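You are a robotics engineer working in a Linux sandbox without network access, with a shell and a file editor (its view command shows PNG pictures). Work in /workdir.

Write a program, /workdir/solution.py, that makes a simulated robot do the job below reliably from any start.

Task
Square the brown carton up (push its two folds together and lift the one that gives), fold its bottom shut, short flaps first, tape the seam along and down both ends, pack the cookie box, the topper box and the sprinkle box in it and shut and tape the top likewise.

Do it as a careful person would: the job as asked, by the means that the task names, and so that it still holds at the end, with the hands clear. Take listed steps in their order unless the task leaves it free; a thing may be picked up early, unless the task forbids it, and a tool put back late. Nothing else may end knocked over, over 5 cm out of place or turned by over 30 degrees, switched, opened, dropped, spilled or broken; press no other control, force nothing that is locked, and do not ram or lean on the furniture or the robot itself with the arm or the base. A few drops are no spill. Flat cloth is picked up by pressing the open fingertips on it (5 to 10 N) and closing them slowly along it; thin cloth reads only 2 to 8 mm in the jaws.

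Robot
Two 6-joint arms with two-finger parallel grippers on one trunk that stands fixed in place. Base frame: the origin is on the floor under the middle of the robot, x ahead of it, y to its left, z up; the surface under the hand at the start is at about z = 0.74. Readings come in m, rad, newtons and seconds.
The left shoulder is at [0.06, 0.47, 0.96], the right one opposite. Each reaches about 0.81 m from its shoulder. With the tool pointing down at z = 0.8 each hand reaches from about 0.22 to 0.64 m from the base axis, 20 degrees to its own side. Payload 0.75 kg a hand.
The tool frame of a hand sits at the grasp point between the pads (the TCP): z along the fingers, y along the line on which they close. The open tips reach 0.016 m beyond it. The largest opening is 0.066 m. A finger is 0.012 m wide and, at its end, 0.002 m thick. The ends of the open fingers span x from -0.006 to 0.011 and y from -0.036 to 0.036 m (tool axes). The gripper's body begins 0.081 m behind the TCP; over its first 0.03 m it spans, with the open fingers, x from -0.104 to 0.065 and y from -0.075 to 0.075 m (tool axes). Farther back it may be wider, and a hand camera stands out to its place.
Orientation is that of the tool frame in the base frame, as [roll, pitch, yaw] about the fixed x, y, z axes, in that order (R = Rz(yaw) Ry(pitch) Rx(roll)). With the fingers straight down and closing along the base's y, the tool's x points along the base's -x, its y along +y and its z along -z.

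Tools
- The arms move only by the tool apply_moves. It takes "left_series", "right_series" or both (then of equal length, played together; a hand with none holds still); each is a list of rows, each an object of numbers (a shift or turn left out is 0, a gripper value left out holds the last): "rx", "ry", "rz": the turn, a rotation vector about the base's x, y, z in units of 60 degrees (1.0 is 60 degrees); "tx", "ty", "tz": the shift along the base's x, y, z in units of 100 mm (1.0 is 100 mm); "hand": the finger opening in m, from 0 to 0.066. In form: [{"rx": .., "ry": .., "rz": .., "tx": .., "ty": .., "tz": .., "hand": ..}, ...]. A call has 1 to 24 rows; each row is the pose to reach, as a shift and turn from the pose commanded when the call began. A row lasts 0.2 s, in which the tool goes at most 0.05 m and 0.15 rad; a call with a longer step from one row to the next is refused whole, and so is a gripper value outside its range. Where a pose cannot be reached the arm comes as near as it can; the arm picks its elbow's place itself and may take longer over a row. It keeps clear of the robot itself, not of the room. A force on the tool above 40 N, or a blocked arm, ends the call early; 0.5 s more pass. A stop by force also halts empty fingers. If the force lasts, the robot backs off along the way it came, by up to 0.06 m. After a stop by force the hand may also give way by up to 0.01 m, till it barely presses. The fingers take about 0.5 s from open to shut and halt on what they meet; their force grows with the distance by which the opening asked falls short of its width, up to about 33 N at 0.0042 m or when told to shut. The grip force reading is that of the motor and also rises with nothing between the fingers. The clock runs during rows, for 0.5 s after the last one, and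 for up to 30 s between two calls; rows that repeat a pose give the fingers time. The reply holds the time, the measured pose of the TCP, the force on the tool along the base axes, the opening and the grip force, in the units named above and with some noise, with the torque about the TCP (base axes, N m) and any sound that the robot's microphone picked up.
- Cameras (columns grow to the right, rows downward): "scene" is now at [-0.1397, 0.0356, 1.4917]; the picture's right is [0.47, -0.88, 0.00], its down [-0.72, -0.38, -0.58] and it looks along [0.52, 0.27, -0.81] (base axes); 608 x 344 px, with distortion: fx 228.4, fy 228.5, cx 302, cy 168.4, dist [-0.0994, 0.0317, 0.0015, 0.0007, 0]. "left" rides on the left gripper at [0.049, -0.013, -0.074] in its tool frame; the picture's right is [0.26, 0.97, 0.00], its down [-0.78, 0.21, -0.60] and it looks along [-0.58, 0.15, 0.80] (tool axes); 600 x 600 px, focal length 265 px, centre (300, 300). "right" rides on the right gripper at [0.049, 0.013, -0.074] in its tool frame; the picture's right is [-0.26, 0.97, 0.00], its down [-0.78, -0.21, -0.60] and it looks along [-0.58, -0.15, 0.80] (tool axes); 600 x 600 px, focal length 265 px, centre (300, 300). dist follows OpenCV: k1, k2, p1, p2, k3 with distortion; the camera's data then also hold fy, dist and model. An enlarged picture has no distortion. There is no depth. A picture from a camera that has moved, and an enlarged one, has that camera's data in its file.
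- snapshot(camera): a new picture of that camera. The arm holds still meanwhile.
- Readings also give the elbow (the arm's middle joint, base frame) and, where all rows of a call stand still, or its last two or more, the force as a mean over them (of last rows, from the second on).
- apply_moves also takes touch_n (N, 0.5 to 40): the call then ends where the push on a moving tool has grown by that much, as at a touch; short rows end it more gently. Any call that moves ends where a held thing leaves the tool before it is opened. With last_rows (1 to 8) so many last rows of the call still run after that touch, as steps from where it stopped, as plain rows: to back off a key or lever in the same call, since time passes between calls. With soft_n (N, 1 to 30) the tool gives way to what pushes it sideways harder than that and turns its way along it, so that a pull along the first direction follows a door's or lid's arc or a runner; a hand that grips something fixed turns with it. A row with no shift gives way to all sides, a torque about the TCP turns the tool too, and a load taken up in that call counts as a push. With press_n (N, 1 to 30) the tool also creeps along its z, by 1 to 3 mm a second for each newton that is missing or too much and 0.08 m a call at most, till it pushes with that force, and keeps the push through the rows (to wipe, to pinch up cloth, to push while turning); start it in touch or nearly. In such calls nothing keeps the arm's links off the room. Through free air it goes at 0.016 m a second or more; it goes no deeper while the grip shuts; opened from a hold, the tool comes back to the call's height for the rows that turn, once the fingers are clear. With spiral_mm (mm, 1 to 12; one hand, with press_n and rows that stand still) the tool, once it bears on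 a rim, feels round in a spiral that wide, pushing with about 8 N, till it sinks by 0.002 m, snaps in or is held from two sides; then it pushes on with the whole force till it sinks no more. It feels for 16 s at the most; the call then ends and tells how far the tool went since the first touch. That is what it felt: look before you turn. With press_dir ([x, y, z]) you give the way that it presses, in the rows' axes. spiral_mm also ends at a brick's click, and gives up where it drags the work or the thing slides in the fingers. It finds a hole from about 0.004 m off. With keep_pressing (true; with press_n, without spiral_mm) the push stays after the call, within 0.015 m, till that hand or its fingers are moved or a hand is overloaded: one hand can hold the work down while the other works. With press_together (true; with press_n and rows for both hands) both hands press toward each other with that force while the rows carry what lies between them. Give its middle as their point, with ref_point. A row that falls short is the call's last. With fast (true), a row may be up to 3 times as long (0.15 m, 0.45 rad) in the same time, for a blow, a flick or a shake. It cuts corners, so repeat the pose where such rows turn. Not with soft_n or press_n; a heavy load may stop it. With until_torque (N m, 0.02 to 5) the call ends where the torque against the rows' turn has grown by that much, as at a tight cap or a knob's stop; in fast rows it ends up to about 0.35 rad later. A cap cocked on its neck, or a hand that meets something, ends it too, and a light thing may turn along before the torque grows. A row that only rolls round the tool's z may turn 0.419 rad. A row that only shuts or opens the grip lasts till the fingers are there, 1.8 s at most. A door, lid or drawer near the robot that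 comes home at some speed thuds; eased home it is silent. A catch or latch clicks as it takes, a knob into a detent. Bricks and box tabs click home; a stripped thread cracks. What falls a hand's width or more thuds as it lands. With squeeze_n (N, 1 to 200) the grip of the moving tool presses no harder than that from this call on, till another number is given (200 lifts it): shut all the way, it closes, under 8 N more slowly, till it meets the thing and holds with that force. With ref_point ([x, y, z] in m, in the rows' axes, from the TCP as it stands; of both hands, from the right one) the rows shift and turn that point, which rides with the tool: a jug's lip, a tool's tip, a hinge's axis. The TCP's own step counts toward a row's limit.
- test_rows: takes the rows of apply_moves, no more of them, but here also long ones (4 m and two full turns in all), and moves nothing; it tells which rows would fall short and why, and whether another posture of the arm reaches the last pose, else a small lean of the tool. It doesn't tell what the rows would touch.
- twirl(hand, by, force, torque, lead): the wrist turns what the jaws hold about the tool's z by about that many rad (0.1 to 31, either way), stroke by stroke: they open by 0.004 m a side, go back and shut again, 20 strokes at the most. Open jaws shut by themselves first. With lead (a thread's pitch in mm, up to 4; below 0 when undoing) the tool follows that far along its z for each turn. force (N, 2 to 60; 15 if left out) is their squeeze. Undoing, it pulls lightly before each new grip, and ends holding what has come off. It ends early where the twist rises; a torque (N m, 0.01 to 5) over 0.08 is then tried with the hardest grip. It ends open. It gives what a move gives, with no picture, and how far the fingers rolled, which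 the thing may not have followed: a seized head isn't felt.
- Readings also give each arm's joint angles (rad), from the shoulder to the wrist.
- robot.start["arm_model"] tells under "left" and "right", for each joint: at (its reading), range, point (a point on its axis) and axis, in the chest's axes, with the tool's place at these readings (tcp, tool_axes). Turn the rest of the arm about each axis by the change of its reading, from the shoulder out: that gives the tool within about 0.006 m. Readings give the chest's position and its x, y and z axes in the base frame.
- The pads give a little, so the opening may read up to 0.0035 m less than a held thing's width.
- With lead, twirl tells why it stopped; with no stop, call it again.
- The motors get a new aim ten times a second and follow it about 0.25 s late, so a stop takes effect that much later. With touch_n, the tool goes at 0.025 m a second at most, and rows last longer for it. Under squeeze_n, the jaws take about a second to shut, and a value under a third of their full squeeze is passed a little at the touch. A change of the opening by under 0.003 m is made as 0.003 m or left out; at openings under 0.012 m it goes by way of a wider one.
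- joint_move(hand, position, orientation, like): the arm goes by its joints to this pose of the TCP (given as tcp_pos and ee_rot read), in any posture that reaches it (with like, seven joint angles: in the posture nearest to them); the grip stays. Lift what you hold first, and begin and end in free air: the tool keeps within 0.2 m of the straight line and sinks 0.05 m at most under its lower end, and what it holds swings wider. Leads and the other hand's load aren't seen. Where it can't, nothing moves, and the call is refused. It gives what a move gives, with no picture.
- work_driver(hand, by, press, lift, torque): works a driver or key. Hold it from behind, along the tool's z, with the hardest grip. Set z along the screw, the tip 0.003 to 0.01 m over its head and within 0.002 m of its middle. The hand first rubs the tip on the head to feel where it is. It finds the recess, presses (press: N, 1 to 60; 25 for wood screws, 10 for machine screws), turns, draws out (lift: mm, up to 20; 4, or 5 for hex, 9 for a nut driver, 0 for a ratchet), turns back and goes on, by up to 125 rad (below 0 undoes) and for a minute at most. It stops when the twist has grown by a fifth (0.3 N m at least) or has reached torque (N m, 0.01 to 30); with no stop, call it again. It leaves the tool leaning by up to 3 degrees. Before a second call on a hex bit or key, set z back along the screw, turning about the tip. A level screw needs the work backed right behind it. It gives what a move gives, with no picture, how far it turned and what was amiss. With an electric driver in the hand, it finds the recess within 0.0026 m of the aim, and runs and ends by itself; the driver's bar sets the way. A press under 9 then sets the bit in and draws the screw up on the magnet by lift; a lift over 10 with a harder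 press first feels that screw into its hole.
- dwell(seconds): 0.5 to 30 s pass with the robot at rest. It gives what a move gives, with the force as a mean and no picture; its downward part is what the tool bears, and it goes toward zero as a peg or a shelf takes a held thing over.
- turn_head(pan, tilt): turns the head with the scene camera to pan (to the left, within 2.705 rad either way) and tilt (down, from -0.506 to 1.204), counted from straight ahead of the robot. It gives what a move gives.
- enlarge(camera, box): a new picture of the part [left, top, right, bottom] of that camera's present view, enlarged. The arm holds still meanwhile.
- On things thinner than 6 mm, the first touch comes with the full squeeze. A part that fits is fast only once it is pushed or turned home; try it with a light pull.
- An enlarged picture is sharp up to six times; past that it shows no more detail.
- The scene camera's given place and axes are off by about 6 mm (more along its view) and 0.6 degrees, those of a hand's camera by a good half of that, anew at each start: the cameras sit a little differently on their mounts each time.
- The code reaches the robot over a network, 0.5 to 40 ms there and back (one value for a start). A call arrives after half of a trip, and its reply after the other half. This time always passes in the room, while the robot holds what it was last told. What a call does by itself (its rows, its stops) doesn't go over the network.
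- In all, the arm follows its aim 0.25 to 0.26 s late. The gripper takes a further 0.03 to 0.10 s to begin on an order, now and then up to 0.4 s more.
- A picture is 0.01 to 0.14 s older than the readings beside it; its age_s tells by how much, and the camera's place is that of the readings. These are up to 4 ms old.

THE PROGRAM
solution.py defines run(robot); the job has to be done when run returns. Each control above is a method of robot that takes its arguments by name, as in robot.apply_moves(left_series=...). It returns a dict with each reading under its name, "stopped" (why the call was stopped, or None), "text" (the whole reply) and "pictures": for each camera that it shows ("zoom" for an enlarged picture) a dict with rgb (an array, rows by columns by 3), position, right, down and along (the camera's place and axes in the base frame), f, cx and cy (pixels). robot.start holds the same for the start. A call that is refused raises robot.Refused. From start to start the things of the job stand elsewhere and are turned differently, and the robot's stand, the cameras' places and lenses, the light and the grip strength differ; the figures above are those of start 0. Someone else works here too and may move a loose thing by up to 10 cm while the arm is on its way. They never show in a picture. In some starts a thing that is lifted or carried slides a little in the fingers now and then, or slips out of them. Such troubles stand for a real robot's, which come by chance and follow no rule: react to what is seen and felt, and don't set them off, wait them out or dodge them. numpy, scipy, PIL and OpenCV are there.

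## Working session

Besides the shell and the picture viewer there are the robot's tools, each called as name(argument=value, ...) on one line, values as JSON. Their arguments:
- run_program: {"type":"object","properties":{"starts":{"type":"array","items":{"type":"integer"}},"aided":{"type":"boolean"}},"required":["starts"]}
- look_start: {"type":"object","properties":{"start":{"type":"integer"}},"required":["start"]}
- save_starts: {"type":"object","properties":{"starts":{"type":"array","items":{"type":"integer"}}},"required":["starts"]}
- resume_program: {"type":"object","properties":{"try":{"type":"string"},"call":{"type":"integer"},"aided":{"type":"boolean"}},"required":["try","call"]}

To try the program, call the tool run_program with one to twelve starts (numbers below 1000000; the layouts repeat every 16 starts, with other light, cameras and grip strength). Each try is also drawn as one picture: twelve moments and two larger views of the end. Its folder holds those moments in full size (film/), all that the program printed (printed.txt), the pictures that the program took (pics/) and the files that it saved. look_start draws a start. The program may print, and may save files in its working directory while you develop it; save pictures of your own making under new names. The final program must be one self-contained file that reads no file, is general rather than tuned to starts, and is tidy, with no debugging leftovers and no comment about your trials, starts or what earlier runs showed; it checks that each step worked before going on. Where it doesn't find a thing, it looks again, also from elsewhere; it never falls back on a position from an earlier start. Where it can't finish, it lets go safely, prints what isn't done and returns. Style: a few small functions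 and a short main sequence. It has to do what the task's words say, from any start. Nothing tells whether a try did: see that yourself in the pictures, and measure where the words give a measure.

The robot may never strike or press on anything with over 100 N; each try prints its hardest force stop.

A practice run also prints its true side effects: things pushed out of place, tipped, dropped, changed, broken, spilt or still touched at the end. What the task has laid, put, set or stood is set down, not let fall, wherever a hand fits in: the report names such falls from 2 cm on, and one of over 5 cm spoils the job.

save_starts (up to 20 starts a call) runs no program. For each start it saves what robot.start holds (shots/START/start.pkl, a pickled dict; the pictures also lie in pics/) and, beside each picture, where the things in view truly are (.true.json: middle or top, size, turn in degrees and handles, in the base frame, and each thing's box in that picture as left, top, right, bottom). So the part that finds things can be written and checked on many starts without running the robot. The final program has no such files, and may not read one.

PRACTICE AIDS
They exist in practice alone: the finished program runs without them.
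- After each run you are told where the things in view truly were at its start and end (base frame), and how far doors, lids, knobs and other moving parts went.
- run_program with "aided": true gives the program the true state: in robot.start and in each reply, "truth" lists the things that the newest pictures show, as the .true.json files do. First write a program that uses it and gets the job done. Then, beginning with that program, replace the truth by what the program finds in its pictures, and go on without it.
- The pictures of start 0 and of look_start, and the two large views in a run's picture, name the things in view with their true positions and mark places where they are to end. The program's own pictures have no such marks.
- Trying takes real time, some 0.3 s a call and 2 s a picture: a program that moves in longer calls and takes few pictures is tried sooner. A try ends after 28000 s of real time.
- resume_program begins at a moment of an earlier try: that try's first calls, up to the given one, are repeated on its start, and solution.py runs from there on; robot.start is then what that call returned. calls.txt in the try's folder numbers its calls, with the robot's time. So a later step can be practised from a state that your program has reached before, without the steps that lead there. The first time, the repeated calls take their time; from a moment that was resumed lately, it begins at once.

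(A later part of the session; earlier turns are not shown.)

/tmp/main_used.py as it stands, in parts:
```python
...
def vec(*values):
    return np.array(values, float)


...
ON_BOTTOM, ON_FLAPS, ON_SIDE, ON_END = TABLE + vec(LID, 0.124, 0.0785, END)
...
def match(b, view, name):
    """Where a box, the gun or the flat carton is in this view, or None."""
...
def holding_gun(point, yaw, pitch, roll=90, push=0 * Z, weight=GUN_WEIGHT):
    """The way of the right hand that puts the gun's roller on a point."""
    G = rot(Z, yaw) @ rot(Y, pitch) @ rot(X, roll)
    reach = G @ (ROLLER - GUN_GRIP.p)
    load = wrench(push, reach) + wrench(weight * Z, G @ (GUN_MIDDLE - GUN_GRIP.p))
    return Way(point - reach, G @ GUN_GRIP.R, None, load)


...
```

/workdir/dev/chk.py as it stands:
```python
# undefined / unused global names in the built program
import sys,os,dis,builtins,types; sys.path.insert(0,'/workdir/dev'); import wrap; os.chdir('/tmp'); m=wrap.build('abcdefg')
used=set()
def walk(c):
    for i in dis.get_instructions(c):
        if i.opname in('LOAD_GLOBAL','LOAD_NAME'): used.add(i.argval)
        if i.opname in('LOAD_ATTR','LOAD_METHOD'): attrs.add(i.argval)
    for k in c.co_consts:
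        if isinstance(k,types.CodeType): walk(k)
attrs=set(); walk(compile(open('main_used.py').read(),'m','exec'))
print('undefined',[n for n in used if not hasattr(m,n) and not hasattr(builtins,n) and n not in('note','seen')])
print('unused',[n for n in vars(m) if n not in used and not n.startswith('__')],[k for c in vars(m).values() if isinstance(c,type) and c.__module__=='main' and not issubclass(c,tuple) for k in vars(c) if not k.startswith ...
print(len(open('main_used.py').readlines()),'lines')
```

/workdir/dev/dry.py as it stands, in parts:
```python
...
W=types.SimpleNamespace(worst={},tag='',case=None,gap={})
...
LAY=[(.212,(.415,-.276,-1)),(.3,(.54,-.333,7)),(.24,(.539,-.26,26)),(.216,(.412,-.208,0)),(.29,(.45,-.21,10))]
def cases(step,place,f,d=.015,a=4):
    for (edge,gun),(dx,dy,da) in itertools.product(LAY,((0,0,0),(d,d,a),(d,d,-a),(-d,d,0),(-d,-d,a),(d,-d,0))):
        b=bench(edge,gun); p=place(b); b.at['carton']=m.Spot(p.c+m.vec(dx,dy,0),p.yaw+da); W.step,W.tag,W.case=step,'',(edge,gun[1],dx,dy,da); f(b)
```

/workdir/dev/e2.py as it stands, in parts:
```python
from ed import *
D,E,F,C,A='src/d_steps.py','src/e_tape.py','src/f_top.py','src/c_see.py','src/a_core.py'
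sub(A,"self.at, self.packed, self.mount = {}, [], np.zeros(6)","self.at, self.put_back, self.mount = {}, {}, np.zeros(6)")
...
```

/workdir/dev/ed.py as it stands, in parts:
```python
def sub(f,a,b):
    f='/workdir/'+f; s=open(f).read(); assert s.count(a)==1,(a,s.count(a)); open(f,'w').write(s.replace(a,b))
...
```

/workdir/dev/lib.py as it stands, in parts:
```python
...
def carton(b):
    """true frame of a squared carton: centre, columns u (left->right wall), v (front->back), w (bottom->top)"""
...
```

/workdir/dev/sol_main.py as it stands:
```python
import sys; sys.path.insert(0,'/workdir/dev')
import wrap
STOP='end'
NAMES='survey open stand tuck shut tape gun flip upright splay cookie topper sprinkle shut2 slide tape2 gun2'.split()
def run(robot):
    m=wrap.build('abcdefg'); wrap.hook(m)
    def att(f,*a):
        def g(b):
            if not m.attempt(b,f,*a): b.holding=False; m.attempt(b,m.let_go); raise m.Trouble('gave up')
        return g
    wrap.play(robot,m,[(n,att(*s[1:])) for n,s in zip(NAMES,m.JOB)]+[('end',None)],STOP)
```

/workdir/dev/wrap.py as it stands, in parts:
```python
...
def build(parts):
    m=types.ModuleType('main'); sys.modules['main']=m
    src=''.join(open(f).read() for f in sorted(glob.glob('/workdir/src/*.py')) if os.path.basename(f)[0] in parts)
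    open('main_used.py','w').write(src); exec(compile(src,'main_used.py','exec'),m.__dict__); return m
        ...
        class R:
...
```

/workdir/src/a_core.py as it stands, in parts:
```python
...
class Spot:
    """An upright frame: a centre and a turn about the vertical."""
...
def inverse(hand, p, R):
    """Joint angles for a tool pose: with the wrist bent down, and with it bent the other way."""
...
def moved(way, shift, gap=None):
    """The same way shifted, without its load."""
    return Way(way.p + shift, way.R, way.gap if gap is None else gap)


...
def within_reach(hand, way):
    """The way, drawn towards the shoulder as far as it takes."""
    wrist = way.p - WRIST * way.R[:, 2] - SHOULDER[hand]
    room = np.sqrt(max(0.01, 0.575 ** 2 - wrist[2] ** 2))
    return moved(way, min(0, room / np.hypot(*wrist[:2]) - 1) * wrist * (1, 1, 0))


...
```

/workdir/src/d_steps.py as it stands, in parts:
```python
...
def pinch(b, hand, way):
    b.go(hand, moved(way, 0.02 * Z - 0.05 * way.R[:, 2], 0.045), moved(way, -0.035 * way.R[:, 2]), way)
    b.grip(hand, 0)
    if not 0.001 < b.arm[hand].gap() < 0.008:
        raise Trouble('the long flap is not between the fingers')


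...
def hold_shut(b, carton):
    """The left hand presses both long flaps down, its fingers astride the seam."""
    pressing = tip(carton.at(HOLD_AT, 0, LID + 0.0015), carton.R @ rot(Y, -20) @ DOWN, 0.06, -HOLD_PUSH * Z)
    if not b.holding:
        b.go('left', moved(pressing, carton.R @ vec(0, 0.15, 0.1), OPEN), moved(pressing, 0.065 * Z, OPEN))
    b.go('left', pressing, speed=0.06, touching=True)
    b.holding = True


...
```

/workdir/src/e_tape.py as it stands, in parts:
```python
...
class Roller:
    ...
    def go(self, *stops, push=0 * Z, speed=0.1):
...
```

```bash
cd /workdir; cat src/e_tape.py
```

```text
# ---------------------------------------------------------------- taping

def holding_gun(point, yaw, pitch, roll=90, push=0 * Z, weight=GUN_WEIGHT):
    """The way of the right hand that puts the gun's roller on a point."""
    G = rot(Z, yaw) @ rot(Y, pitch) @ rot(X, roll)
    reach = G @ (ROLLER - GUN_GRIP.p)
    load = wrench(push, reach) + wrench(weight * Z, G @ (GUN_MIDDLE - GUN_GRIP.p))
    return Way(point - reach, G @ GUN_GRIP.R, None, load)


def roller_at(way):
    return way.p + way.R @ GUN_GRIP.R.T @ (ROLLER - GUN_GRIP.p)


def rearing(gun):
    """Ways that stand the lying gun up on its nose, so that its weight does not twist it in the fingers."""
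    ways = []
    for pitch, roll, share in ((0, 7, 0), (12, 15, 0.15), (24, 35, 0.5), (32, 65, 1)):
        yaw = gun.yaw + share * wrap(-15 - gun.yaw)
        axle = rot(Z, yaw) @ rot(Y, pitch) @ rot(X, roll) @ Z
        rise = ROLLER_RADIUS * np.hypot(*axle[:2]) - 0.002 - GUN_HEIGHT
        ways.append(holding_gun(gun.at(*ROLLER + rise * Z) + GUN_HEIGHT * axle, yaw, pitch, roll, weight=1.5 * (pitch > 0)))
    return ways


def hanging(carton, lean):
    """The gun in the air beside the carton, on its way there and back."""
    return holding_gun(vec(*carton.at(0.13, -0.17)[:2], carton.c[2] + 0.11), carton.yaw, 90 - lean)


def fetch_gun(b, carton):
    for _ in range(4):
        last, gun = b.at['gun'], find(b, 'gun')
        if not b.gun_out and not gun.near(last, 0.015, 8):
            b.gun_home = gun        # someone else has given it a new place
        ways = rearing(gun)
        b.grip('right', 0.05)
        b.jump('right', moved(ways[0], 0.12 * Z), wrist_up=True)
        b.go('right', moved(ways[0], 0.06 * Z))
        if close_look(b, 'right', 'gun'):
            b.go('right', ways[0], speed=0.08)
            b.gun_out = True
            b.go('right', ways[0]._replace(gap=0), hold=3, touching=True)
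            note(b, 'gun gripped')
            if 0.017 < b.arm['right'].gap() < 0.031:
                b.put_down = lambda: (b.lift(0.1, 'right'), return_gun(b, carton)), 'right'
                b.go('right', *ways[1:], speed=0.12, touching=True)
                note(b, 'reared')
                b.go('right', ways[-1]._replace(p=ways[-1].p + 0.08 * Z), hanging(carton, 10))
                return
            b.grip('right', 0.05)
        b.lift(0.08, 'right')
        b.park('right')
    raise Trouble('the handle of the gun does not come between the fingers')


def return_gun(b, carton):
    ways = rearing(b.gun_home)[::-1]
    b.go('right', hanging(carton, 30), *[ways[0]._replace(p=ways[0].p + up * Z) for up in (0.1, 0.03)])
    b.put_down = None
    b.go('right', *ways, speed=0.08, touching=True)
    b.grip('right', 0.05)
    b.lift(0.12, 'right')
    b.park('right')


def tidy_gun(b):
    """See that the gun lies where it belongs, and lay it there anew if it does not."""
    for _ in range(3):
        if find(b, 'gun').near(b.gun_home, 0.035, 20):
            b.gun_out = False
            return
        fetch_gun(b, b.at['carton'])
        return_gun(b, b.at['carton'])
    raise Trouble('the gun does not come to lie in its place')


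class Roller:
    """Steers the gun's roller in the plane of the seam, by stops (x, z, lean of the gun)."""

    def __init__(self, b):
        self.b, self.stop, self.askew = b, None, 0
        self.shift, self.aside = np.zeros(3), 0         # the aim less the true place; how far it leads sideways
        self.go((OUTSIDE - 0.02, ABOVE + 0.05, 0), speed=0.15)

    def go(self, *stops, push=0 * Z, speed=0.1):
        ways, carton = [], self.b.at['carton']
        for stop in np.array(stops, float):
            last = stop if self.stop is None else self.stop
            for x, z, lean in np.linspace(last, stop, 2 + int(abs(stop[2] - last[2]) / 12))[1:]:
                ways.append(holding_gun(carton.at(*vec(x, self.aside, z) + self.shift), carton.yaw + self.askew, 90 - lean,
                                        push=carton.R @ push))
            self.stop = stop
        self.b.braced('right', *ways, share=0.55, speed=speed)

    def lag(self):
        arm = self.b.arm['right']
        return (roller_at(arm.want) - roller_at(arm.pose())) @ self.b.at['carton'].R

    def settle(self, push, least=-1.0):
        """Move the aim to where the roller is along the push, so that only the push bears on it. Tells how far."""
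        ahead = max(least, -self.lag() @ unit(push))
        self.shift += ahead * unit(push)
        return ahead

    def feel(self, push, gap):
        """Creep along the push till the carton answers it, which should be after the gap. The arm is slow to start."""
        self.shift -= gap * unit(push)
        self.stop[:2] += gap * unit(push)[::2]
        for step in range(16):
            self.shift += 0.003 * unit(push)
            self.go(self.stop, push=push, speed=0.05)
            if self.settle(push, -1 if step > 1 else 0) < -0.0005:
                return
        raise Trouble('the roller does not meet the carton')

    def touch_top(self, x, y, lean):
        """Learn where the roller truly is: its height by touching the flaps, the rest by sight. Tells its turn off the seam."""
        self.aside = y
        self.go((x, ABOVE + 0.02, lean))
        self.feel(-2.5 * Z, 0.02)
        now = self.b.arm['right'].pose()
        found, G = find_roller(self.b, self.b.at['carton'].at(x, y, ABOVE), now.R @ GUN_GRIP.R.T)
        note(self.b, 'felt top', self)
        self.shift[:2], self.aside = ((roller_at(now) - found) @ self.b.at['carton'].R)[:2], 0
        self.go((x, ABOVE + 0.015, lean))
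        return np.degrees(G[:, 2] @ self.b.at['carton'].R[:, 0])

    def bear(self, stop, push):
        """Go to a stop under a push, and tell how far the roller sank along it. Count the tape that was heard coming off."""
        self.go(stop, push=push, speed=0.04)
        self.b.rips += 'rip' in self.b.heard
        note(self.b, 'bear', self)
        self.aside = np.clip(self.lag()[1], -0.008, 0.008)
        return self.settle(push)

    def press(self, stop, push):
        """Bear on the carton with the push, till the roller sinks no farther."""
        if not any(self.bear(stop, push) < 0.005 for _ in range(4)):
            raise Trouble('the roller finds nothing to bear on')

    def roll(self, *stops, push):
        if any(abs(self.bear(stop, push)) > 0.02 for stop in stops):
            raise Trouble('the roller has left the face of the carton')


OUTSIDE, ABOVE, LEG = END + ROLLER_RADIUS, LID + ROLLER_RADIUS, 0.002      # the roller's x at a wall, its z on top and lowest
FAR_LEAN, NEAR_LEAN, FAR_PUSH, TOP_PUSH, NEAR_PUSH = -52, 80, -7.5 * X, -8 * Z, 6.5 * X


def tape_far_end(roller):
    """Roll up the far wall and on over its edge."""
    rips = roller.b.rips
    roller.touch_top(0.085, -0.045, -35)
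    roller.go((OUTSIDE + 0.02, ABOVE + 0.015, -40), (OUTSIDE + 0.02, LEG, FAR_LEAN))
    roller.feel(-3 * X, 0.02)
    roller.press((OUTSIDE, LEG, FAR_LEAN), FAR_PUSH)
    roller.roll((OUTSIDE, 0.03, FAR_LEAN), push=FAR_PUSH)
    roller.go((OUTSIDE - 0.006, ABOVE + 0.04, FAR_LEAN + 3), push=FAR_PUSH, speed=0.03)
    note(roller.b, 'far top', roller)
    roller.go((END - 0.012, ABOVE + 0.045, FAR_LEAN + 10))
    roller.b.rips = rips        # only tape on the seam holds the flaps


def tape_along(roller):
    """Roll along the seam towards the robot; the left hand lets go once enough tape was heard coming off."""
    b = roller.b
    for _ in range(3):
        roller.touch_top(0.085, 0, 0)
        roller.press((0.085, ABOVE, 0), TOP_PUSH)
        roller.go((END + 0.006, ABOVE, 0), push=TOP_PUSH, speed=0.03)
        note(b, 'far edge', roller)
        roller.go((END + 0.006, ABOVE + 0.015, 0), (0.09, ABOVE + 0.015, 0), (0.09, ABOVE + 0.003, 0))
        roller.press((0.09, ABOVE, 0), TOP_PUSH)
        roller.roll(*[(x, ABOVE, 0) for x in (0.06, 0.03, -0.003)], push=TOP_PUSH)
        if b.rips >= 3:
            break
        roller.go((0, ABOVE + 0.02, 0))
    else:
        raise Trouble('the tape does not stick')
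    release(b, b.at['carton'])
    roller.roll(*[(x, ABOVE, 8) for x in (-0.03, -0.06, -0.09)], push=TOP_PUSH)
    roller.go((-END - 0.014, ABOVE, 8), push=TOP_PUSH, speed=0.03)
    note(b, 'near top', roller)
    roller.go((-END - 0.012, ABOVE + 0.02, 8), (-END, ABOVE + 0.02, 40))


def steady(carton, up=0.0, push=0 * Z):
    """The left fingertips on the far half of the taped flaps, clear of the gun at the near wall."""
    point = carton.at(0.03, 0.025, LID + up)
    return tip(point, rot(Z, heading(point - SHOULDER['left']) - 25) @ rot(Y, -55) @ DOWN, 0, push)


def tape_near_end(roller):
    """Roll down the near wall, and tip the blade against it to cut the tape."""
    b, carton = roller.b, roller.b.at['carton']
    low_lean = np.interp(carton.c[2], (ON_BOTTOM, ON_FLAPS), (74, NEAR_LEAN))     # keeps the wrist off the robot's base
    release(b, carton)
    roller.askew = 4        # the push twists the gun to the right in the fingers
    roller.askew += np.clip(4 - roller.touch_top(-0.09, 0, NEAR_LEAN), -5, 5)
    roller.shift[1] += 0.006
    roller.go((-OUTSIDE - 0.012, ABOVE + 0.015, NEAR_LEAN), (-OUTSIDE - 0.012, 0.042, NEAR_LEAN))
    b.go('left', steady(carton, 0.06), steady(carton, 0.015))
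    b.go('left', steady(carton, 0, -13 * Z), speed=0.06, touching=True)
    roller.feel(3 * X, 0.012)
    roller.press((-OUTSIDE, 0.042, NEAR_LEAN), NEAR_PUSH)
    roller.roll((-OUTSIDE, 0.045, NEAR_LEAN), (-OUTSIDE, 0.024, NEAR_LEAN), (-OUTSIDE, LEG + 0.002, low_lean), push=NEAR_PUSH)
    roller.go((-OUTSIDE - 0.012, LEG + 0.003, low_lean - 5), (-OUTSIDE - 0.025, LEG + 0.003, 30))
    roller.feel(4 * X, 0.02)
    note(b, 'cut', roller)
    roller.go((-OUTSIDE - 0.04, LEG + 0.003, 30), (-OUTSIDE - 0.04, ABOVE + 0.05, 30))


TAPING = {'far end': tape_far_end, 'seam': tape_along, 'near end': tape_near_end}


def bare_parts(b, state):
    """Look at the seam and at both ends, and name the parts that lack tape."""
    carton = find_carton(b, state).spot
    above = scene_view(b, carton.c + 0.03 * Z, 0.13)
    b.go('right', Way(carton.at(0.19, -0.105, LID + 0.04), rot(Z, carton.yaw + 125) @ DOWN, OPEN))
    behind = hand_view(b, 'right')
    b.park('right')
    legs, seam = np.linspace(0.016, 0.037, 4)[:, None] * Z, np.linspace(-0.103, 0.103, 24)[:, None] * X
    lanes = ((behind, legs + END * X), (above, seam + LID * Z), (above, legs - END * X))
    return [part for part, (view, lane) in zip(TAPING, lanes) if not shows_tape(view, carton, lane)]


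def tape_parts(b, carton):
    if b.bare != ['near end']:
        hold_shut(b, carton)
    fetch_gun(b, carton)
    roller = Roller(b)
    while b.bare:
        TAPING[b.bare[0]](roller)
        del b.bare[0]
    return_gun(b, carton)


def seal(b, state):
    """Tape the seam and both ends, look whether the tape is on, and go over what is still bare."""
    for _ in range(4):
        if b.bare:
            tape_parts(b, find_carton(b, state).spot)
        release(b, b.at['carton'])
        b.lift(0.08, 'left')
        b.park('left')
        b.bare = bare_parts(b, state)
        if not b.bare:
            return
    print('Not done: the tape does not look whole on the', ' and the '.join(b.bare))
```

```bash
cd /workdir; cat src/f_top.py src/g_main.py; cat dev/dry.py dev/dry1.py dev/ed.py
```

```text
# ---------------------------------------------------------------- turning over and packing

def lay_on_end(b, carton):
    """Lift the carton between two fingertips near one end, so that it swings round, and lower it on the other end."""
    def finger(hand, along, height, angle, squeeze=0.0, gap=0.0):
        side = SIDE[hand]
        R = rot(X, side * 12) @ rot(Y, angle + 180 * (side < 0)) @ rot(X, -side * 90)
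        point = carton.at(along, side * (HALF_WIDTH + 0.002 + gap), TABLE + height - carton.c[2])
        return tip(point, carton.R @ R @ DOWN, 0, carton.R @ vec(0, -side * squeeze, 0))

    def play(*stops, **how):
        b.both(lambda hand: [finger(hand, *stop) for stop in stops], **how)

    for hand in SIDE:
        b.jump(hand, finger(hand, -0.06, 0.19, 0, gap=0.06), wrist_up=hand == 'right')
    play((-0.06, 0.12, 0, 0, 0.03))
    play((-0.06, 0.12, 0), (-0.06, 0.12, 0, 11), speed=0.05, touching=True)
    note(b, 'squeezed')
    play((-0.04, 0.19, 25, 11), (0.0, 0.25, 55, 11), speed=0.1, touching=True)
    note(b, 'lifted')
    play((0.03, 0.25, 100, 11), speed=0.1, touching=True)
    note(b, 'rolled')
    play((0.04, 0.2, 92, 11), (0.04, 0.173, 90, 11), (0.04, 0.165, 90, 5), speed=0.06, touching=True)
    note(b, 'lowered')
    play((0.04, 0.165, 90, 0, 0.03), (0.04, 0.27, 70, 0, 0.09))
    b.park()
    b.at['carton'] = Spot(vec(*carton.at(0.04, 0)[:2], ON_END), carton.yaw)


def stand_on_bottom(b, carton):
    """Take the carton, which lies on its end, by a long flap and stand it on its taped bottom."""
    goal = packing_place(b)
    swing = ((0.1, ON_END + 0.02, 5), (0.5, ON_END + 0.035, 35), (0.9, ON_END, 65), (1, ON_BOTTOM + 0.02, 90))
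    tip_up(b, carton, {'right': vec(-0.105, -HALF_WIDTH, 0)}, swing, goal)
    b.at['carton'] = goal


def splay_long_flaps(b):
    """Bend both long flaps outwards, so that a hand gets down into the carton. The left one is pinched, which steadies it."""
    sight = bring(b, 'upright', packing_place(b), 0.025 + 0.02 * b.tries, 7 + 5 * b.tries)
    carton, start = sight.spot, sight.flaps[0] if sight.flaps[0] < -12 else 0

    def finger(angle, rho=0.055, off=-0.007, effort=0.0):
        return tip(on_flap(carton, -Y, angle, rho, off), leaning(carton, -Y, 10 - angle / 8) @ rot(Z, 90), 0,
                   effort * crease_push(carton, -Y, angle, rho))

    def pinched(angle):
        return pinching(carton, 'left', min(start, angle * 0.85), push=crease_push(carton, Y, angle, 0.058))

    pinch(b, 'left', pinched(0))
    b.go('right', Way(finger(0, 0.13, 0.05).p, carton.R @ DOWN, 0), finger(0, 0.105, -0.02))
    b.go('right', finger(0, 0.055, -0.02), speed=0.1)
    note(b, 'inside')
    angles = (0, -10, -20, -35, -50, -65, -80, -95)
    b.move({'left': [pinched(angle) for angle in angles], 'right': [finger(angle, effort=1) for angle in angles]},
           speed=0.07, hold=15, touching=True)
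    note(b, 'splayed')
    b.move({'left': [pinching(carton, 'left', angle) for angle in (-65, -50)], 'right': [finger(-65), finger(-45, 0.06, -0.02)]},
           speed=0.1, touching=True)
    unpinch(b, 'left')
    b.go('right', finger(-35, 0.13, -0.02))
    b.lift(0.08, 'left')
    b.park()
    b.splay = 45
    if max(find_carton(b, 'upright').flaps) > -28:
        raise Trouble('a long flap does not stay out')


# For each box: its place along the carton, what it stands on, and how the hand leans to keep off the near flap.
FLOOR = -0.042
SLOTS = {'cookie box': (-0.048, 0, 15), 'topper box': (0.02, 0, 0), 'sprinkle box': (-0.042, 0.038, 12)}
GRIP_DEPTH = 0.003


def pick_up(b, name):
    def grasping(box):
        R = reaching(hand, box.c) @ rot(Z, -wrap(box.yaw - heading(box.c - SHOULDER[hand]), 180))
        return Way(box.c + Z * (BOXES[name][2] / 2 - GRIP_DEPTH), R, OPEN)

    hand = nearer_hand(b.at[name].c)
    b.go(hand, *[moved(grasping(b.at[name]), up * Z) for up in (0.13, 0.05)])
    if not (box := close_look(b, hand, name)):
        raise Trouble(f'the {name} is no longer where it was')
    grasp = grasping(box)
    R = grasp.R
    b.go(hand, moved(grasp, -0.03 * R[:, 2]))
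    b.go(hand, moved(grasp, -0.011 * R[:, 2]), speed=0.05, touching=True)
    note(b, 'astride')
    if b.arm[hand].lag()[2] < -0.005:
        raise Trouble(f'a finger meets the top of the {name}')
    b.go(hand, grasp, speed=0.05, touching=True)
    b.grip(hand, 0, 15)
    note(b, 'gripped')
    if abs(b.arm[hand].gap() - BOXES[name][1] + 0.001) > 0.005:
        raise Trouble(f'the {name} is not between the fingers')
    b.put_down = lambda: (b.lift(0.1, hand), b.go(hand, *[moved(grasp, up * Z, 0) for up in (0.2, 0.02, 0.001)], touching=True)), hand
    b.go(hand, moved(b.arm[hand].want, 0.06 * Z), Way(box.c + 0.21 * Z - 0.08 * unit(box.c - SHOULDER[hand]) * vec(1, 1, 0),
                                                      outward(hand, box.c)))
    return hand


def over_carton(b, hand, x, y, z, lean=0, gap=None):
    carton = b.at['carton']
    return Way(carton.at(x, SIDE[hand] * y, z), carton.R @ rot(Y, lean) @ rot(Z, -90 * SIDE[hand]) @ DOWN, gap)


def put_in(b, hand, name):
    (along, base, lean), (_, width, height) = SLOTS[name], BOXES[name]

    def over(x, y, bottom, lean=0):
        way = over_carton(b, hand, x, y, bottom + height / 2, lean)
        return moved(way, -way.R[:, 2] * (height / 2 - GRIP_DEPTH))

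    b.go(hand, over(0, 0.2, 0.125), over(0, 0.08, 0.125), over(0, 0.012, 0.075))
    note(b, 'over')
    rest = FLOOR + base + width / 2 * sin(lean)
    b.go(hand, over(along / 3, 0, 0.06), over(along / 2, 0, rest + 0.035, lean / 2), over(along, 0, rest + 0.012, lean), speed=0.1)
    b.put_down = None
    b.go(hand, over(along, 0, rest - 0.001, lean), speed=0.04, touching=True)
    note(b, 'set down')
    b.grip(hand, min(OPEN, width + 0.012))
    b.go(hand, over(along + 0.03 * sin(lean), 0, rest + 0.03, lean), speed=0.12)


def is_packed(b, hand, name):
    """Look into the carton with a hand that is in it or parked."""
    if b.arm[hand].want.p[2] > 1:
        b.go(hand, over_carton(b, hand, 0, 0.09, 0.16, gap=OPEN))
    b.go(hand, over_carton(b, hand, 0, 0.02, 0.11), speed=0.12)
    packed = seen_inside(b, hand, name)
    b.go(hand, over_carton(b, hand, 0, 0.09, 0.16))
    b.park(hand)
    return packed


def pack(b, name):
    find_carton(b, 'upright')
    if not (b.tries and is_packed(b, 'left', name)):
        find(b, name)
        make_room(b, [name], [(b.at['carton'], PACKING_ROOM)], PICKING_REACH)
        hand = pick_up(b, name)
        put_in(b, hand, name)
        if not is_packed(b, hand, name):
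            raise Trouble(f'the {name} is not seen in the carton')
    del b.at[name]


def shut_top(b):
    """Fold the short flaps; the far one is bent far in so that it stays, the near one is held till a long flap covers it."""
    carton = find_carton(b, 'upright').spot

    def finger(hand, angle, rho, lean, off=0.008, effort=0.0):
        out = -SIDE[hand] * X
        sideways = np.interp(angle, (20, 80), (40, 25)) if hand == 'right' else -25
        R = carton.R @ rot(Y, -SIDE[hand] * lean) @ rot(X, sideways) @ DOWN
        return tip(on_flap(carton, out, angle, rho, off, 0.025), R, 0, effort * crease_push(carton, out, angle, rho))

    b.both(lambda hand: [finger(hand, 0, 0.105, 2, 0.03), finger(hand, 0, 0.05, 10, 0.026)])
    b.both(lambda hand: [finger(hand, angle, 0.05, 12, 0.008 - angle / 25000, 1) for angle in (0, 10, 20, 35, 50, 65, 80, 95)],
           speed=0.07, touching=True)
    note(b, 'short shut')
    b.go('left', b.arm['left'].want._replace(load=wrench(-8 * Z, 0 * Z)), touching=True)
    b.braced('right', finger('right', 115, 0.043, 8, 0.005, 1), finger('right', 138, 0.038, 5, 0.007, 1),
             finger('right', 160, 0.034, 4, 0.008, 1.3), speed=0.06)
    b.call('dwell', seconds=8)
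    note(b, 'far tucked')
    b.expect_near(0.025, 'a short flap does not go down')
    b.braced('right', finger('right', 130, 0.035, 5), finger('right', 90, 0.045, 5, 0.02), finger('right', 90, 0.05, 0, 0.09))
    note(b, 'far free')
    fold_long_flap(b, carton, 'right', HOLD_AT + 0.04, -60)
    b.go('left', moved(b.arm['left'].want, 0.02 * Z), moved(b.arm['left'].want, carton.R @ vec(0, 0.04, 0.1)))
    fold_long_flap(b, carton, 'left', HOLD_AT, -60)
    take_over(b, carton)


def slide_shut(b):
    """Slide the carton, its flaps held shut, to where the gun gets down both ends although it stands low."""
    y = max(-0.065, b.gun_home.c[1] + 0.21)
    goal = Spot(vec(0.505, y, ON_BOTTOM), np.interp(y, (-0.065, 0), (-53, -44)))
    for _ in range(4):
        carton = find_carton(b, 'top shut').spot
        if carton.near(goal, 0.009, 3):
            return
        hold_shut(b, carton)
        held = {'left': b.arm['left'].want, 'right': on_long_flap(carton, 'right', 0.07, push=-8 * Z)}

        def sliding(hand, share, effort=0.45):
            way, spot = held[hand], carton.toward(goal, share)
            local = (way.p - carton.c) @ carton.R
            pull = effort * (2 - way.load[2]) * unit(goal.at(*local) - way.p)
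            return Way(spot.at(*local), spot.R @ carton.R.T @ way.R, way.gap, way.load + wrench(pull, 0 * Z))

        b.go('right', moved(held['right'], carton.R @ vec(0, -0.04, 0.08)), moved(held['right'], 0.015 * Z))
        b.go('right', held['right'], speed=0.06, touching=True)
        b.both(lambda hand: [sliding(hand, share) for share in (0, 0.25, 0.5, 0.75, 1)] + [sliding(hand, 1, 0)],
               speed=0.06, touching=True)
        note(b, 'slid')
        b.go('right', moved(b.arm['right'].want, 0.015 * Z), moved(b.arm['right'].want, goal.R @ vec(0, -0.04, 0.08)))
        b.park('right')
    raise Trouble('the carton does not slide to where it is taped')


# ---------------------------------------------------------------- the job

def let_go(b):
    """Put down what is still carried, open the fingers and take the hands away, but for one that holds the flaps shut."""
    if b.put_down and any(b.arm[hand].gap() > 0.001 for hand in b.put_down[1:]):
        b.put_down[0]()
    b.put_down = None
    hands = ['right'] if b.holding else list(SIDE)
    for hand in hands:
        if b.arm[hand].gap() > 0.001:
            b.grip(hand, min(OPEN, b.arm[hand].gap() + 0.014))
    for height in (0.05, 0.2):
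        b.lift(np.clip(1.0 - min(b.arm[hand].want.p[2] for hand in hands), 0, height), *hands)
    b.park(*hands)


def attempt(b, step, *arguments):
    """Try a step till it works, and tell whether it did."""
    for b.tries in range(5):
        try:
            if b.tries:
                let_go(b)
            step(b, *arguments)
            return True
        except (Trouble, b.robot.Refused) as trouble:
            print('Trouble:', trouble)
            note(b, 'trouble')
    return False


JOB = (
    ('find the things', survey),
    ('square the carton up', open_carton),
    ('stand it bottom up', turn_carton, stand_on_flaps, 'tube', 'open'),
    ('fold the short bottom flaps', tuck_bottom_flaps),
    ('fold the long bottom flaps', shut_bottom),
    ('tape the bottom', seal, 'bottom shut'),
    ('put the gun down', tidy_gun),
    ('lay the carton on its end', turn_carton, lay_on_end, 'bottom shut', 'on end'),
    ('stand it on its bottom', turn_carton, stand_on_bottom, 'on end', 'upright'),
    ('spread the long top flaps', splay_long_flaps),
    *[(f'pack the {name}', pack, name) for name in BOXES],
    ('fold the top flaps', shut_top),
    ('slide the carton out', slide_shut),
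    ('tape the top', seal, 'top shut'),
    ('put the gun back', tidy_gun),
)


def run(robot):
    b = Bench(robot)
    for number, (_, *step) in enumerate(JOB):
        if not attempt(b, *step):
            b.holding = False
            attempt(b, let_go)
            print('Not done:', '; '.join(what for what, *_ in JOB[number:]))
            return
    print('The carton is packed and taped.')
"""kinematic dry run of steps over a range of places: worst wrist reach, elbow, joint limits, keep-out"""
import sys,os,types,itertools; sys.path.insert(0,'/workdir/dev')
import numpy as np,wrap
os.chdir('/tmp'); m=wrap.build('abcdefg'); np.set_printoptions(precision=3,suppress=True,linewidth=170)
JR=np.array([[-3.054, 3.054], [-1.815, 1.2217], [0.035, 3.107],[-3.054, 3.054], [-1.8326, 2.199], [-3.054, 3.054]])
m.note=lambda b,t,*a: setattr(W,'tag',t); m.seen=lambda *a:None
W=types.SimpleNamespace(worst={},tag='',case=None,gap={})
def rec(k,v,way):
    key=(W.step,k)
    if v>W.worst.get(key,(-9,))[0]: W.worst[key]=(v,W.tag,W.case,way.p)
lead=m.Arm.lead
def lead2(a,way,q=None):
    r=lead(a,way,q); q=a.q; h=a.hand[0]; wr=way.p-m.WRIST*way.R[:,2]
    rec(h+' wrist',np.linalg.norm(wr-m.SHOULDER[a.hand])-.585,way)
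    if h=='l': rec('l elbow',.47-.3059*np.sin(q[1]+.1974)*np.sin(q[0])-.53,way)
    rec(h+' limit',.03-min((q-JR[:,0]).min(),(JR[:,1]-q).min()),way); rec(h+' sing',.2-abs(q[4]),way)
    wr=r.p-m.WRIST*r.R[:,2]; rec(h+' wristlow',np.interp(wr[0],(.17,.19,.21,.23,.26),(.865,.85,.835,.825,.7))-wr[2],way)
    for s in(-1,1):
        p=r.p+r.R@m.vec(0,s*.075,-.097); rec(h+' rail',min(.2-p[0],.83-p[2]),way); rec(h+' railtable',.79-(way.p+way.R@m.vec(0,s*.075,-.097))[2],way)
    return r
m.Arm.lead=lead2; m.Arm.pose=lambda a:a.want; m.Arm.gap=lambda a:W.gap.get('g',.003)
m.Bench.call=lambda b,*a,**k:{}; m.Bench.expect_near=lambda *a:None
def reset(a):
    a.want=a.aim=m.Way(m.vec(.3,.4*m.SIDE[a.hand],1.04),m.DOWN); a.q=m.inverse(a.hand,a.want.p,a.want.R)[0]; a.sense=np.zeros(6)
m.Arm.reset=reset
def bench(edge,gun):
    b=m.Bench(types.SimpleNamespace(start={})); b.edge=edge; b.gun_home=b.at['gun']=m.Spot(m.vec(gun[0],gun[1],.769),gun[2]); b.gun_out=False; b.rips=9; return b
def report():
    for k,v in sorted(W.worst.items()):
        if v[0]>-.004: print(k,'%.3f'%v[0],*v[1:])
m.find_carton=lambda b,*s:m.Sight(s[0],b.at['carton'],0,(-b.splay,-b.splay),1)
m.bring=lambda b,s,*a:m.find_carton(b,s)
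m.find=lambda b,n:b.at[n]; m.close_look=lambda b,h,n:b.at[n]; m.seen_inside=lambda *a:True; m.scene_view=m.hand_view=lambda *a:None; m.shows_tape=lambda *a:True
m.find_roller=lambda b,p,G:(p+b.at['carton'].R@m.vec(.009*(G[2,0]>-.5),0,0),G)
def feel(r,push,gap): r.stop[:2]+=gap*m.unit(push)[::2]; r.go(r.stop,push=push)
m.Roller.feel=feel
LAY=[(.212,(.415,-.276,-1)),(.3,(.54,-.333,7)),(.24,(.539,-.26,26)),(.216,(.412,-.208,0)),(.29,(.45,-.21,10))]
def cases(step,place,f,d=.015,a=4):
    for (edge,gun),(dx,dy,da) in itertools.product(LAY,((0,0,0),(d,d,a),(d,d,-a),(-d,d,0),(-d,-d,a),(d,-d,0))):
        b=bench(edge,gun); p=place(b); b.at['carton']=m.Spot(p.c+m.vec(dx,dy,0),p.yaw+da); W.step,W.tag,W.case=step,'',(edge,gun[1],dx,dy,da); f(b)
from dry import *
def top(b):
    y=max(-0.065,b.gun_home.c[1]+.21); return m.Spot(m.vec(.505,y,.79),np.interp(y,(-.065,0),(-53,-44)))
def seal(b): W.gap['g']=.022; b.bare=list(m.TAPING); m.seal(b,'x'); W.gap.clear()
cases('splay',m.packing_place,m.splay_long_flaps)
def st(b): b.splay=45; m.shut_top(b)
cases('shut_top',m.packing_place,st)
cases('shut_bottom',m.work_place,m.shut_bottom,.012)
cases('tape',m.work_place,seal,.012)
cases('tape2',top,seal,.007,3)
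report()
def sub(f,a,b):
    f='/workdir/'+f; s=open(f).read(); assert s.count(a)==1,(a,s.count(a)); open(f,'w').write(s.replace(a,b))
def cut(f,a,b,new):
    """replace from the start of a up to (not including) b"""
    f='/workdir/'+f; s=open(f).read(); assert s.count(a)==1,(a,s.count(a)); i=s.index(a); j=s.index(b,i+1) if b else len(s); open(f,'w').write(s[:i]+new+s[j:])
```

```bash
cd /workdir/dev; cat > /tmp/e.py <<'E'
from ed import *
sub('src/d_steps.py',"b.go(hand, moved(way, 0.02 * Z - 0.05 * way.R[:, 2], 0.045), moved(way, -0.035 * way.R[:, 2]), way)",
 "b.go(hand, within_reach(hand, moved(way, 0.02 * Z - 0.05 * way.R[:, 2], 0.045)), moved(way, -0.035 * way.R[:, 2]), way)")
sub('src/d_steps.py',"b.go('left', moved(pressing, carton.R @ vec(0, 0.15, 0.1), OPEN), moved(pressing, 0.065 * Z, OPEN))",
 "b.go('left', *[within_reach('left', moved(pressing, carton.R @ vec(0, y, z), OPEN)) for y, z in ((0.15, 0.1), (0, 0.065))])")
sub('src/e_tape.py',"b.go('right', Way(carton.at(0.19, -0.105, LID + 0.04), rot(Z, carton.yaw + 125) @ DOWN, OPEN))",
 "b.go('right', within_reach('right', Way(carton.at(0.19, -0.105, LID + 0.04), rot(Z, carton.yaw + 125) @ DOWN, OPEN)))")
E
PYTHONPATH=. python /tmp/e.py; python dry1.py; cd ..; cp dev/sol_main.py solution.py
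```

```text
('shut_bottom', 'r wrist') 0.009 left shut (0.29, -0.21, 0.012, 0.012, -4) [ 0.323 -0.008  1.025]
('shut_top', 'r sing') 0.065 far free (0.216, -0.208, 0.015, 0.015, -4) [ 0.297 -0.053  0.889]
('shut_top', 'r wrist') 0.015  (0.3, -0.333, 0.015, 0.015, 4) [0.469 0.037 0.862]
('splay', 'l railtable') 0.001 inside (0.212, -0.276, 0, 0, 0) [0.396 0.147 0.847]
('tape', 'r wrist') 0.005 felt top (0.3, -0.333, 0.012, 0.012, 4) [ 0.695 -0.09   0.951]
('tape2', 'l wrist') 0.000 felt top (0.212, -0.276, 0.007, -0.007, 0) [ 0.546 -0.068  0.909]
('tape2', 'r limit') 0.042 felt top (0.216, -0.208, 0.007, 0.007, 3) [ 0.751 -0.187  0.877]
('tape2', 'r wrist') -0.004 felt top (0.216, -0.208, 0.007, 0.007, 3) [ 0.751 -0.187  0.877]
```

```bash
cd /workdir/dev; cat > dry2.py <<'E'
from dry import *
# far wall pose joints for slide goals
for gy in (-.208,-.235,-.26,-.3):
  y=max(-0.065,gy+.21)
  for x,yaw in ((.505,np.interp(y,(-.065,0),(-53,-44))),(.505,-50),(.505,-56),(.49,-50)):
    c=m.Spot(m.vec(x,y,.79),yaw); o=[]
    for st,ask in (((m.OUTSIDE+.02,m.LEG,m.FAR_LEAN),0),((m.OUTSIDE,m.LEG,m.FAR_LEAN),0),((-m.OUTSIDE,m.LEG+.002,74),4),((-m.OUTSIDE-.012,.042,80),4)):
        w=m.holding_gun(c.at(st[0],0,st[1]),c.yaw+ask,90-st[2])
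        q=m.inverse('right',w.p,w.R); q=q[1] if True else q[0]
        wr=w.p-m.WRIST*w.R[:,2]
        o.append('%s w%.3f'%(q.round(2),np.linalg.norm(wr-m.SHOULDER['right'])))
    print(gy,x,round(yaw),*o,sep='\n    ')
E
python dry2.py | head -60
```

```text
-0.208
    0.505
    -44
    [ 0.22  1.11  1.03 -0.88 -0.79  1.62] w0.554
    [ 0.25  1.07  1.11 -0.82 -0.8   1.55] w0.544
    [ 1.37  1.05  1.16  0.73 -0.79 -1.86] w0.536
    [ 1.4   1.04  1.11  0.82 -0.76 -2.05] w0.544
-0.208
    0.505
    -50
    [ 0.22  0.99  1.3  -0.66 -0.84  1.39] w0.517
    [ 0.26  0.97  1.35 -0.61 -0.84  1.34] w0.508
    [ 1.37  1.19  0.87  0.97 -0.76 -2.11] w0.572
    [ 1.4   1.2   0.77  1.08 -0.73 -2.35] w0.581
-0.208
    0.505
    -56
    [ 0.23  0.9   1.51 -0.47 -0.89  1.21] w0.480
    [ 0.27  0.88  1.55 -0.41 -0.9   1.17] w0.473
    [ 1.36  1.49  0.23  1.39 -0.72 -2.62] w0.607
    [ 1.39  1.46  0.23  1.44 -0.73 -2.79] w0.618
-0.208
    0.49
    -50
    [ 0.23  0.95  1.38 -0.63 -0.87  1.35] w0.502
    [ 0.27  0.93  1.43 -0.57 -0.88  1.3 ] w0.494
    [ 1.4   1.17  0.9   0.99 -0.78 -2.11] w0.569
    [ 1.42  1.19  0.8   1.09 -0.76 -2.34] w0.579
-0.235
    0.505
    -47
    [ 0.17  1.02  1.23 -0.8  -0.86  1.5 ] w0.527
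    [ 0.2   0.99  1.29 -0.74 -0.87  1.44] w0.517
    [ 1.36  1.03  1.2   0.78 -0.84 -1.88] w0.531
    [ 1.39  1.02  1.15  0.86 -0.81 -2.07] w0.539
-0.235
    0.505
    -50
    [ 0.17  0.98  1.33 -0.72 -0.87  1.42] w0.512
    [ 0.21  0.95  1.39 -0.66 -0.88  1.36] w0.502
    [ 1.36  1.08  1.1   0.87 -0.82 -1.97] w0.546
    [ 1.39  1.08  1.02  0.95 -0.79 -2.18] w0.555
-0.235
    0.505
    -56
    [ 0.18  0.88  1.54 -0.53 -0.93  1.25] w0.474
    [ 0.22  0.87  1.58 -0.47 -0.93  1.2 ] w0.467
    [ 1.36  1.23  0.77  1.1  -0.8  -2.23] w0.581
    [ 1.38  1.27  0.63  1.22 -0.78 -2.49] w0.592
-0.235
    0.49
    -50
    [ 0.18  0.94  1.42 -0.68 -0.91  1.37] w0.497
    [ 0.21  0.92  1.47 -0.63 -0.92  1.32] w0.487
    [ 1.39  1.07  1.12  0.89 -0.85 -1.97] w0.543
    [ 1.42  1.07  1.05  0.97 -0.82 -2.18] w0.552
-0.26
    0.505
    -51
    [ 0.12  0.95  1.38 -0.74 -0.91  1.41] w0.502
```

```bash
cd /workdir/dev; sed -i 's/(-53, -44)/(-53, -46.5)/' ../src/f_top.py; sed -i 's/(-53,-44)/(-53,-46.5)/' dry1.py; python dry1.py
cat > build.py <<'E'
"""writes the final self-contained file"""
import glob,re,sys,ast
src=''.join(open(f).read() for f in sorted(glob.glob('/workdir/src/*.py')))
out=[l for l in src.split('\n') if not re.match(r'\s*(note|seen)\(',l)]
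s='\n'.join(out)
s=re.sub(r'JOINT_RANGE = .*\n.*\n','',s)
ast.parse(s)
open(sys.argv[1] if len(sys.argv)>1 else '/workdir/solution.py','w').write(s); print(len(s.split('\n')),'lines')
E
python build.py /tmp/final.py; python -m pyflakes /tmp/final.py 2>&1 | head; grep -n "note\b\|seen(" /tmp/final.py
```

```text
('shut_bottom', 'r wrist') 0.009 left shut (0.29, -0.21, 0.012, 0.012, -4) [ 0.323 -0.008  1.025]
('shut_top', 'r sing') 0.065 far free (0.216, -0.208, 0.015, 0.015, -4) [ 0.297 -0.053  0.889]
('shut_top', 'r wrist') 0.015  (0.3, -0.333, 0.015, 0.015, 4) [0.469 0.037 0.862]
('splay', 'l railtable') 0.001 inside (0.212, -0.276, 0, 0, 0) [0.396 0.147 0.847]
('tape', 'r wrist') 0.005 felt top (0.3, -0.333, 0.012, 0.012, 4) [ 0.695 -0.09   0.951]
('tape2', 'l wrist') 0.000 felt top (0.212, -0.276, 0.007, -0.007, 0) [ 0.546 -0.068  0.909]
('tape2', 'r limit') 0.113 felt top (0.216, -0.208, 0.007, 0.007, -3) [0.307 0.254 0.897]
('tape2', 'r wrist') 0.011 felt top (0.216, -0.208, 0.007, 0.007, -3) [0.307 0.254 0.897]
1648 lines
python3.13: No module named pyflakes
```

```bash
cd /workdir/dev; cat > dry3.py <<'E'
from dry import *
import dry
dry.LAY[:]=[(.216,(.412,-.208,0))]
def seal(b): W.gap['g']=.022; b.bare=list(m.TAPING); m.seal(b,'x'); W.gap.clear()
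for x in (.475,.49,.505):
  for yaw in (-42,-44,-46):
    W.worst={}
    cases('t',lambda b:m.Spot(m.vec(x,.002,.79),yaw),seal,.007,3)
    print(x,yaw,[(k[1],round(v[0],3),v[3].round(2)) for k,v in W.worst.items() if v[0]>0])
E
python dry3.py
```

```text
0.475 -42 [('r rail', np.float64(0.003), array([0.23, 0.19, 0.88]))]
0.475 -44 []
0.475 -46 [('r wrist', np.float64(0.004), array([0.27, 0.25, 0.9 ])), ('r limit', np.float64(0.054), array([0.27, 0.25, 0.9 ]))]
0.49 -42 [('r limit', np.float64(0.031), array([ 0.74, -0.18,  0.88]))]
0.49 -44 []
0.49 -46 [('r wrist', np.float64(0.006), array([0.29, 0.25, 0.9 ])), ('r limit', np.float64(0.068), array([0.29, 0.25, 0.9 ]))]
0.505 -42 [('r wrist', np.float64(0.009), array([ 0.76, -0.18,  0.88])), ('r limit', np.float64(0.124), array([ 0.76, -0.18,  0.88]))]
0.505 -44 [('r limit', np.float64(0.042), array([ 0.75, -0.19,  0.88]))]
0.505 -46 [('r wrist', np.float64(0.008), array([0.3 , 0.25, 0.9 ])), ('r limit', np.float64(0.087), array([0.3 , 0.25, 0.9 ]))]
```

```bash
cd /workdir/dev; cat > /tmp/e.py <<'E'
from ed import *
sub('src/f_top.py',"goal = Spot(vec(0.505, y, ON_BOTTOM), np.interp(y, (-0.065, 0), (-53, -46.5)))",
 "x, yaw = (np.interp(y, (-0.065, 0), ends) for ends in ((0.505, 0.485), (-53, -44)))\n    goal = Spot(vec(x, y, ON_BOTTOM), yaw)")
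sub('dev/dry1.py',"m.vec(.505,y,.79),np.interp(y,(-.065,0),(-53,-46.5))","m.vec(np.interp(y,(-.065,0),(.505,.485)),y,.79),np.interp(y,(-.065,0),(-53,-44))")
E
PYTHONPATH=. python /tmp/e.py; python dry1.py; cd ..; python dev/chk.py; cat solution.py | head -3
```

```text
('shut_bottom', 'r wrist') 0.009 left shut (0.29, -0.21, 0.012, 0.012, -4) [ 0.323 -0.008  1.025]
('shut_top', 'r sing') 0.065 far free (0.216, -0.208, 0.015, 0.015, -4) [ 0.297 -0.053  0.889]
('shut_top', 'r wrist') 0.015  (0.3, -0.333, 0.015, 0.015, 4) [0.469 0.037 0.862]
('splay', 'l railtable') 0.001 inside (0.212, -0.276, 0, 0, 0) [0.396 0.147 0.847]
('tape', 'r wrist') 0.005 felt top (0.3, -0.333, 0.012, 0.012, 4) [ 0.695 -0.09   0.951]
('tape2', 'l wrist') 0.000 felt top (0.212, -0.276, 0.007, -0.007, 0) [ 0.546 -0.068  0.909]
undefined []
unused ['JOINT_RANGE', 'run'] []
1695 lines
import sys; sys.path.insert(0,'/workdir/dev')
import wrap
STOP='end'
```

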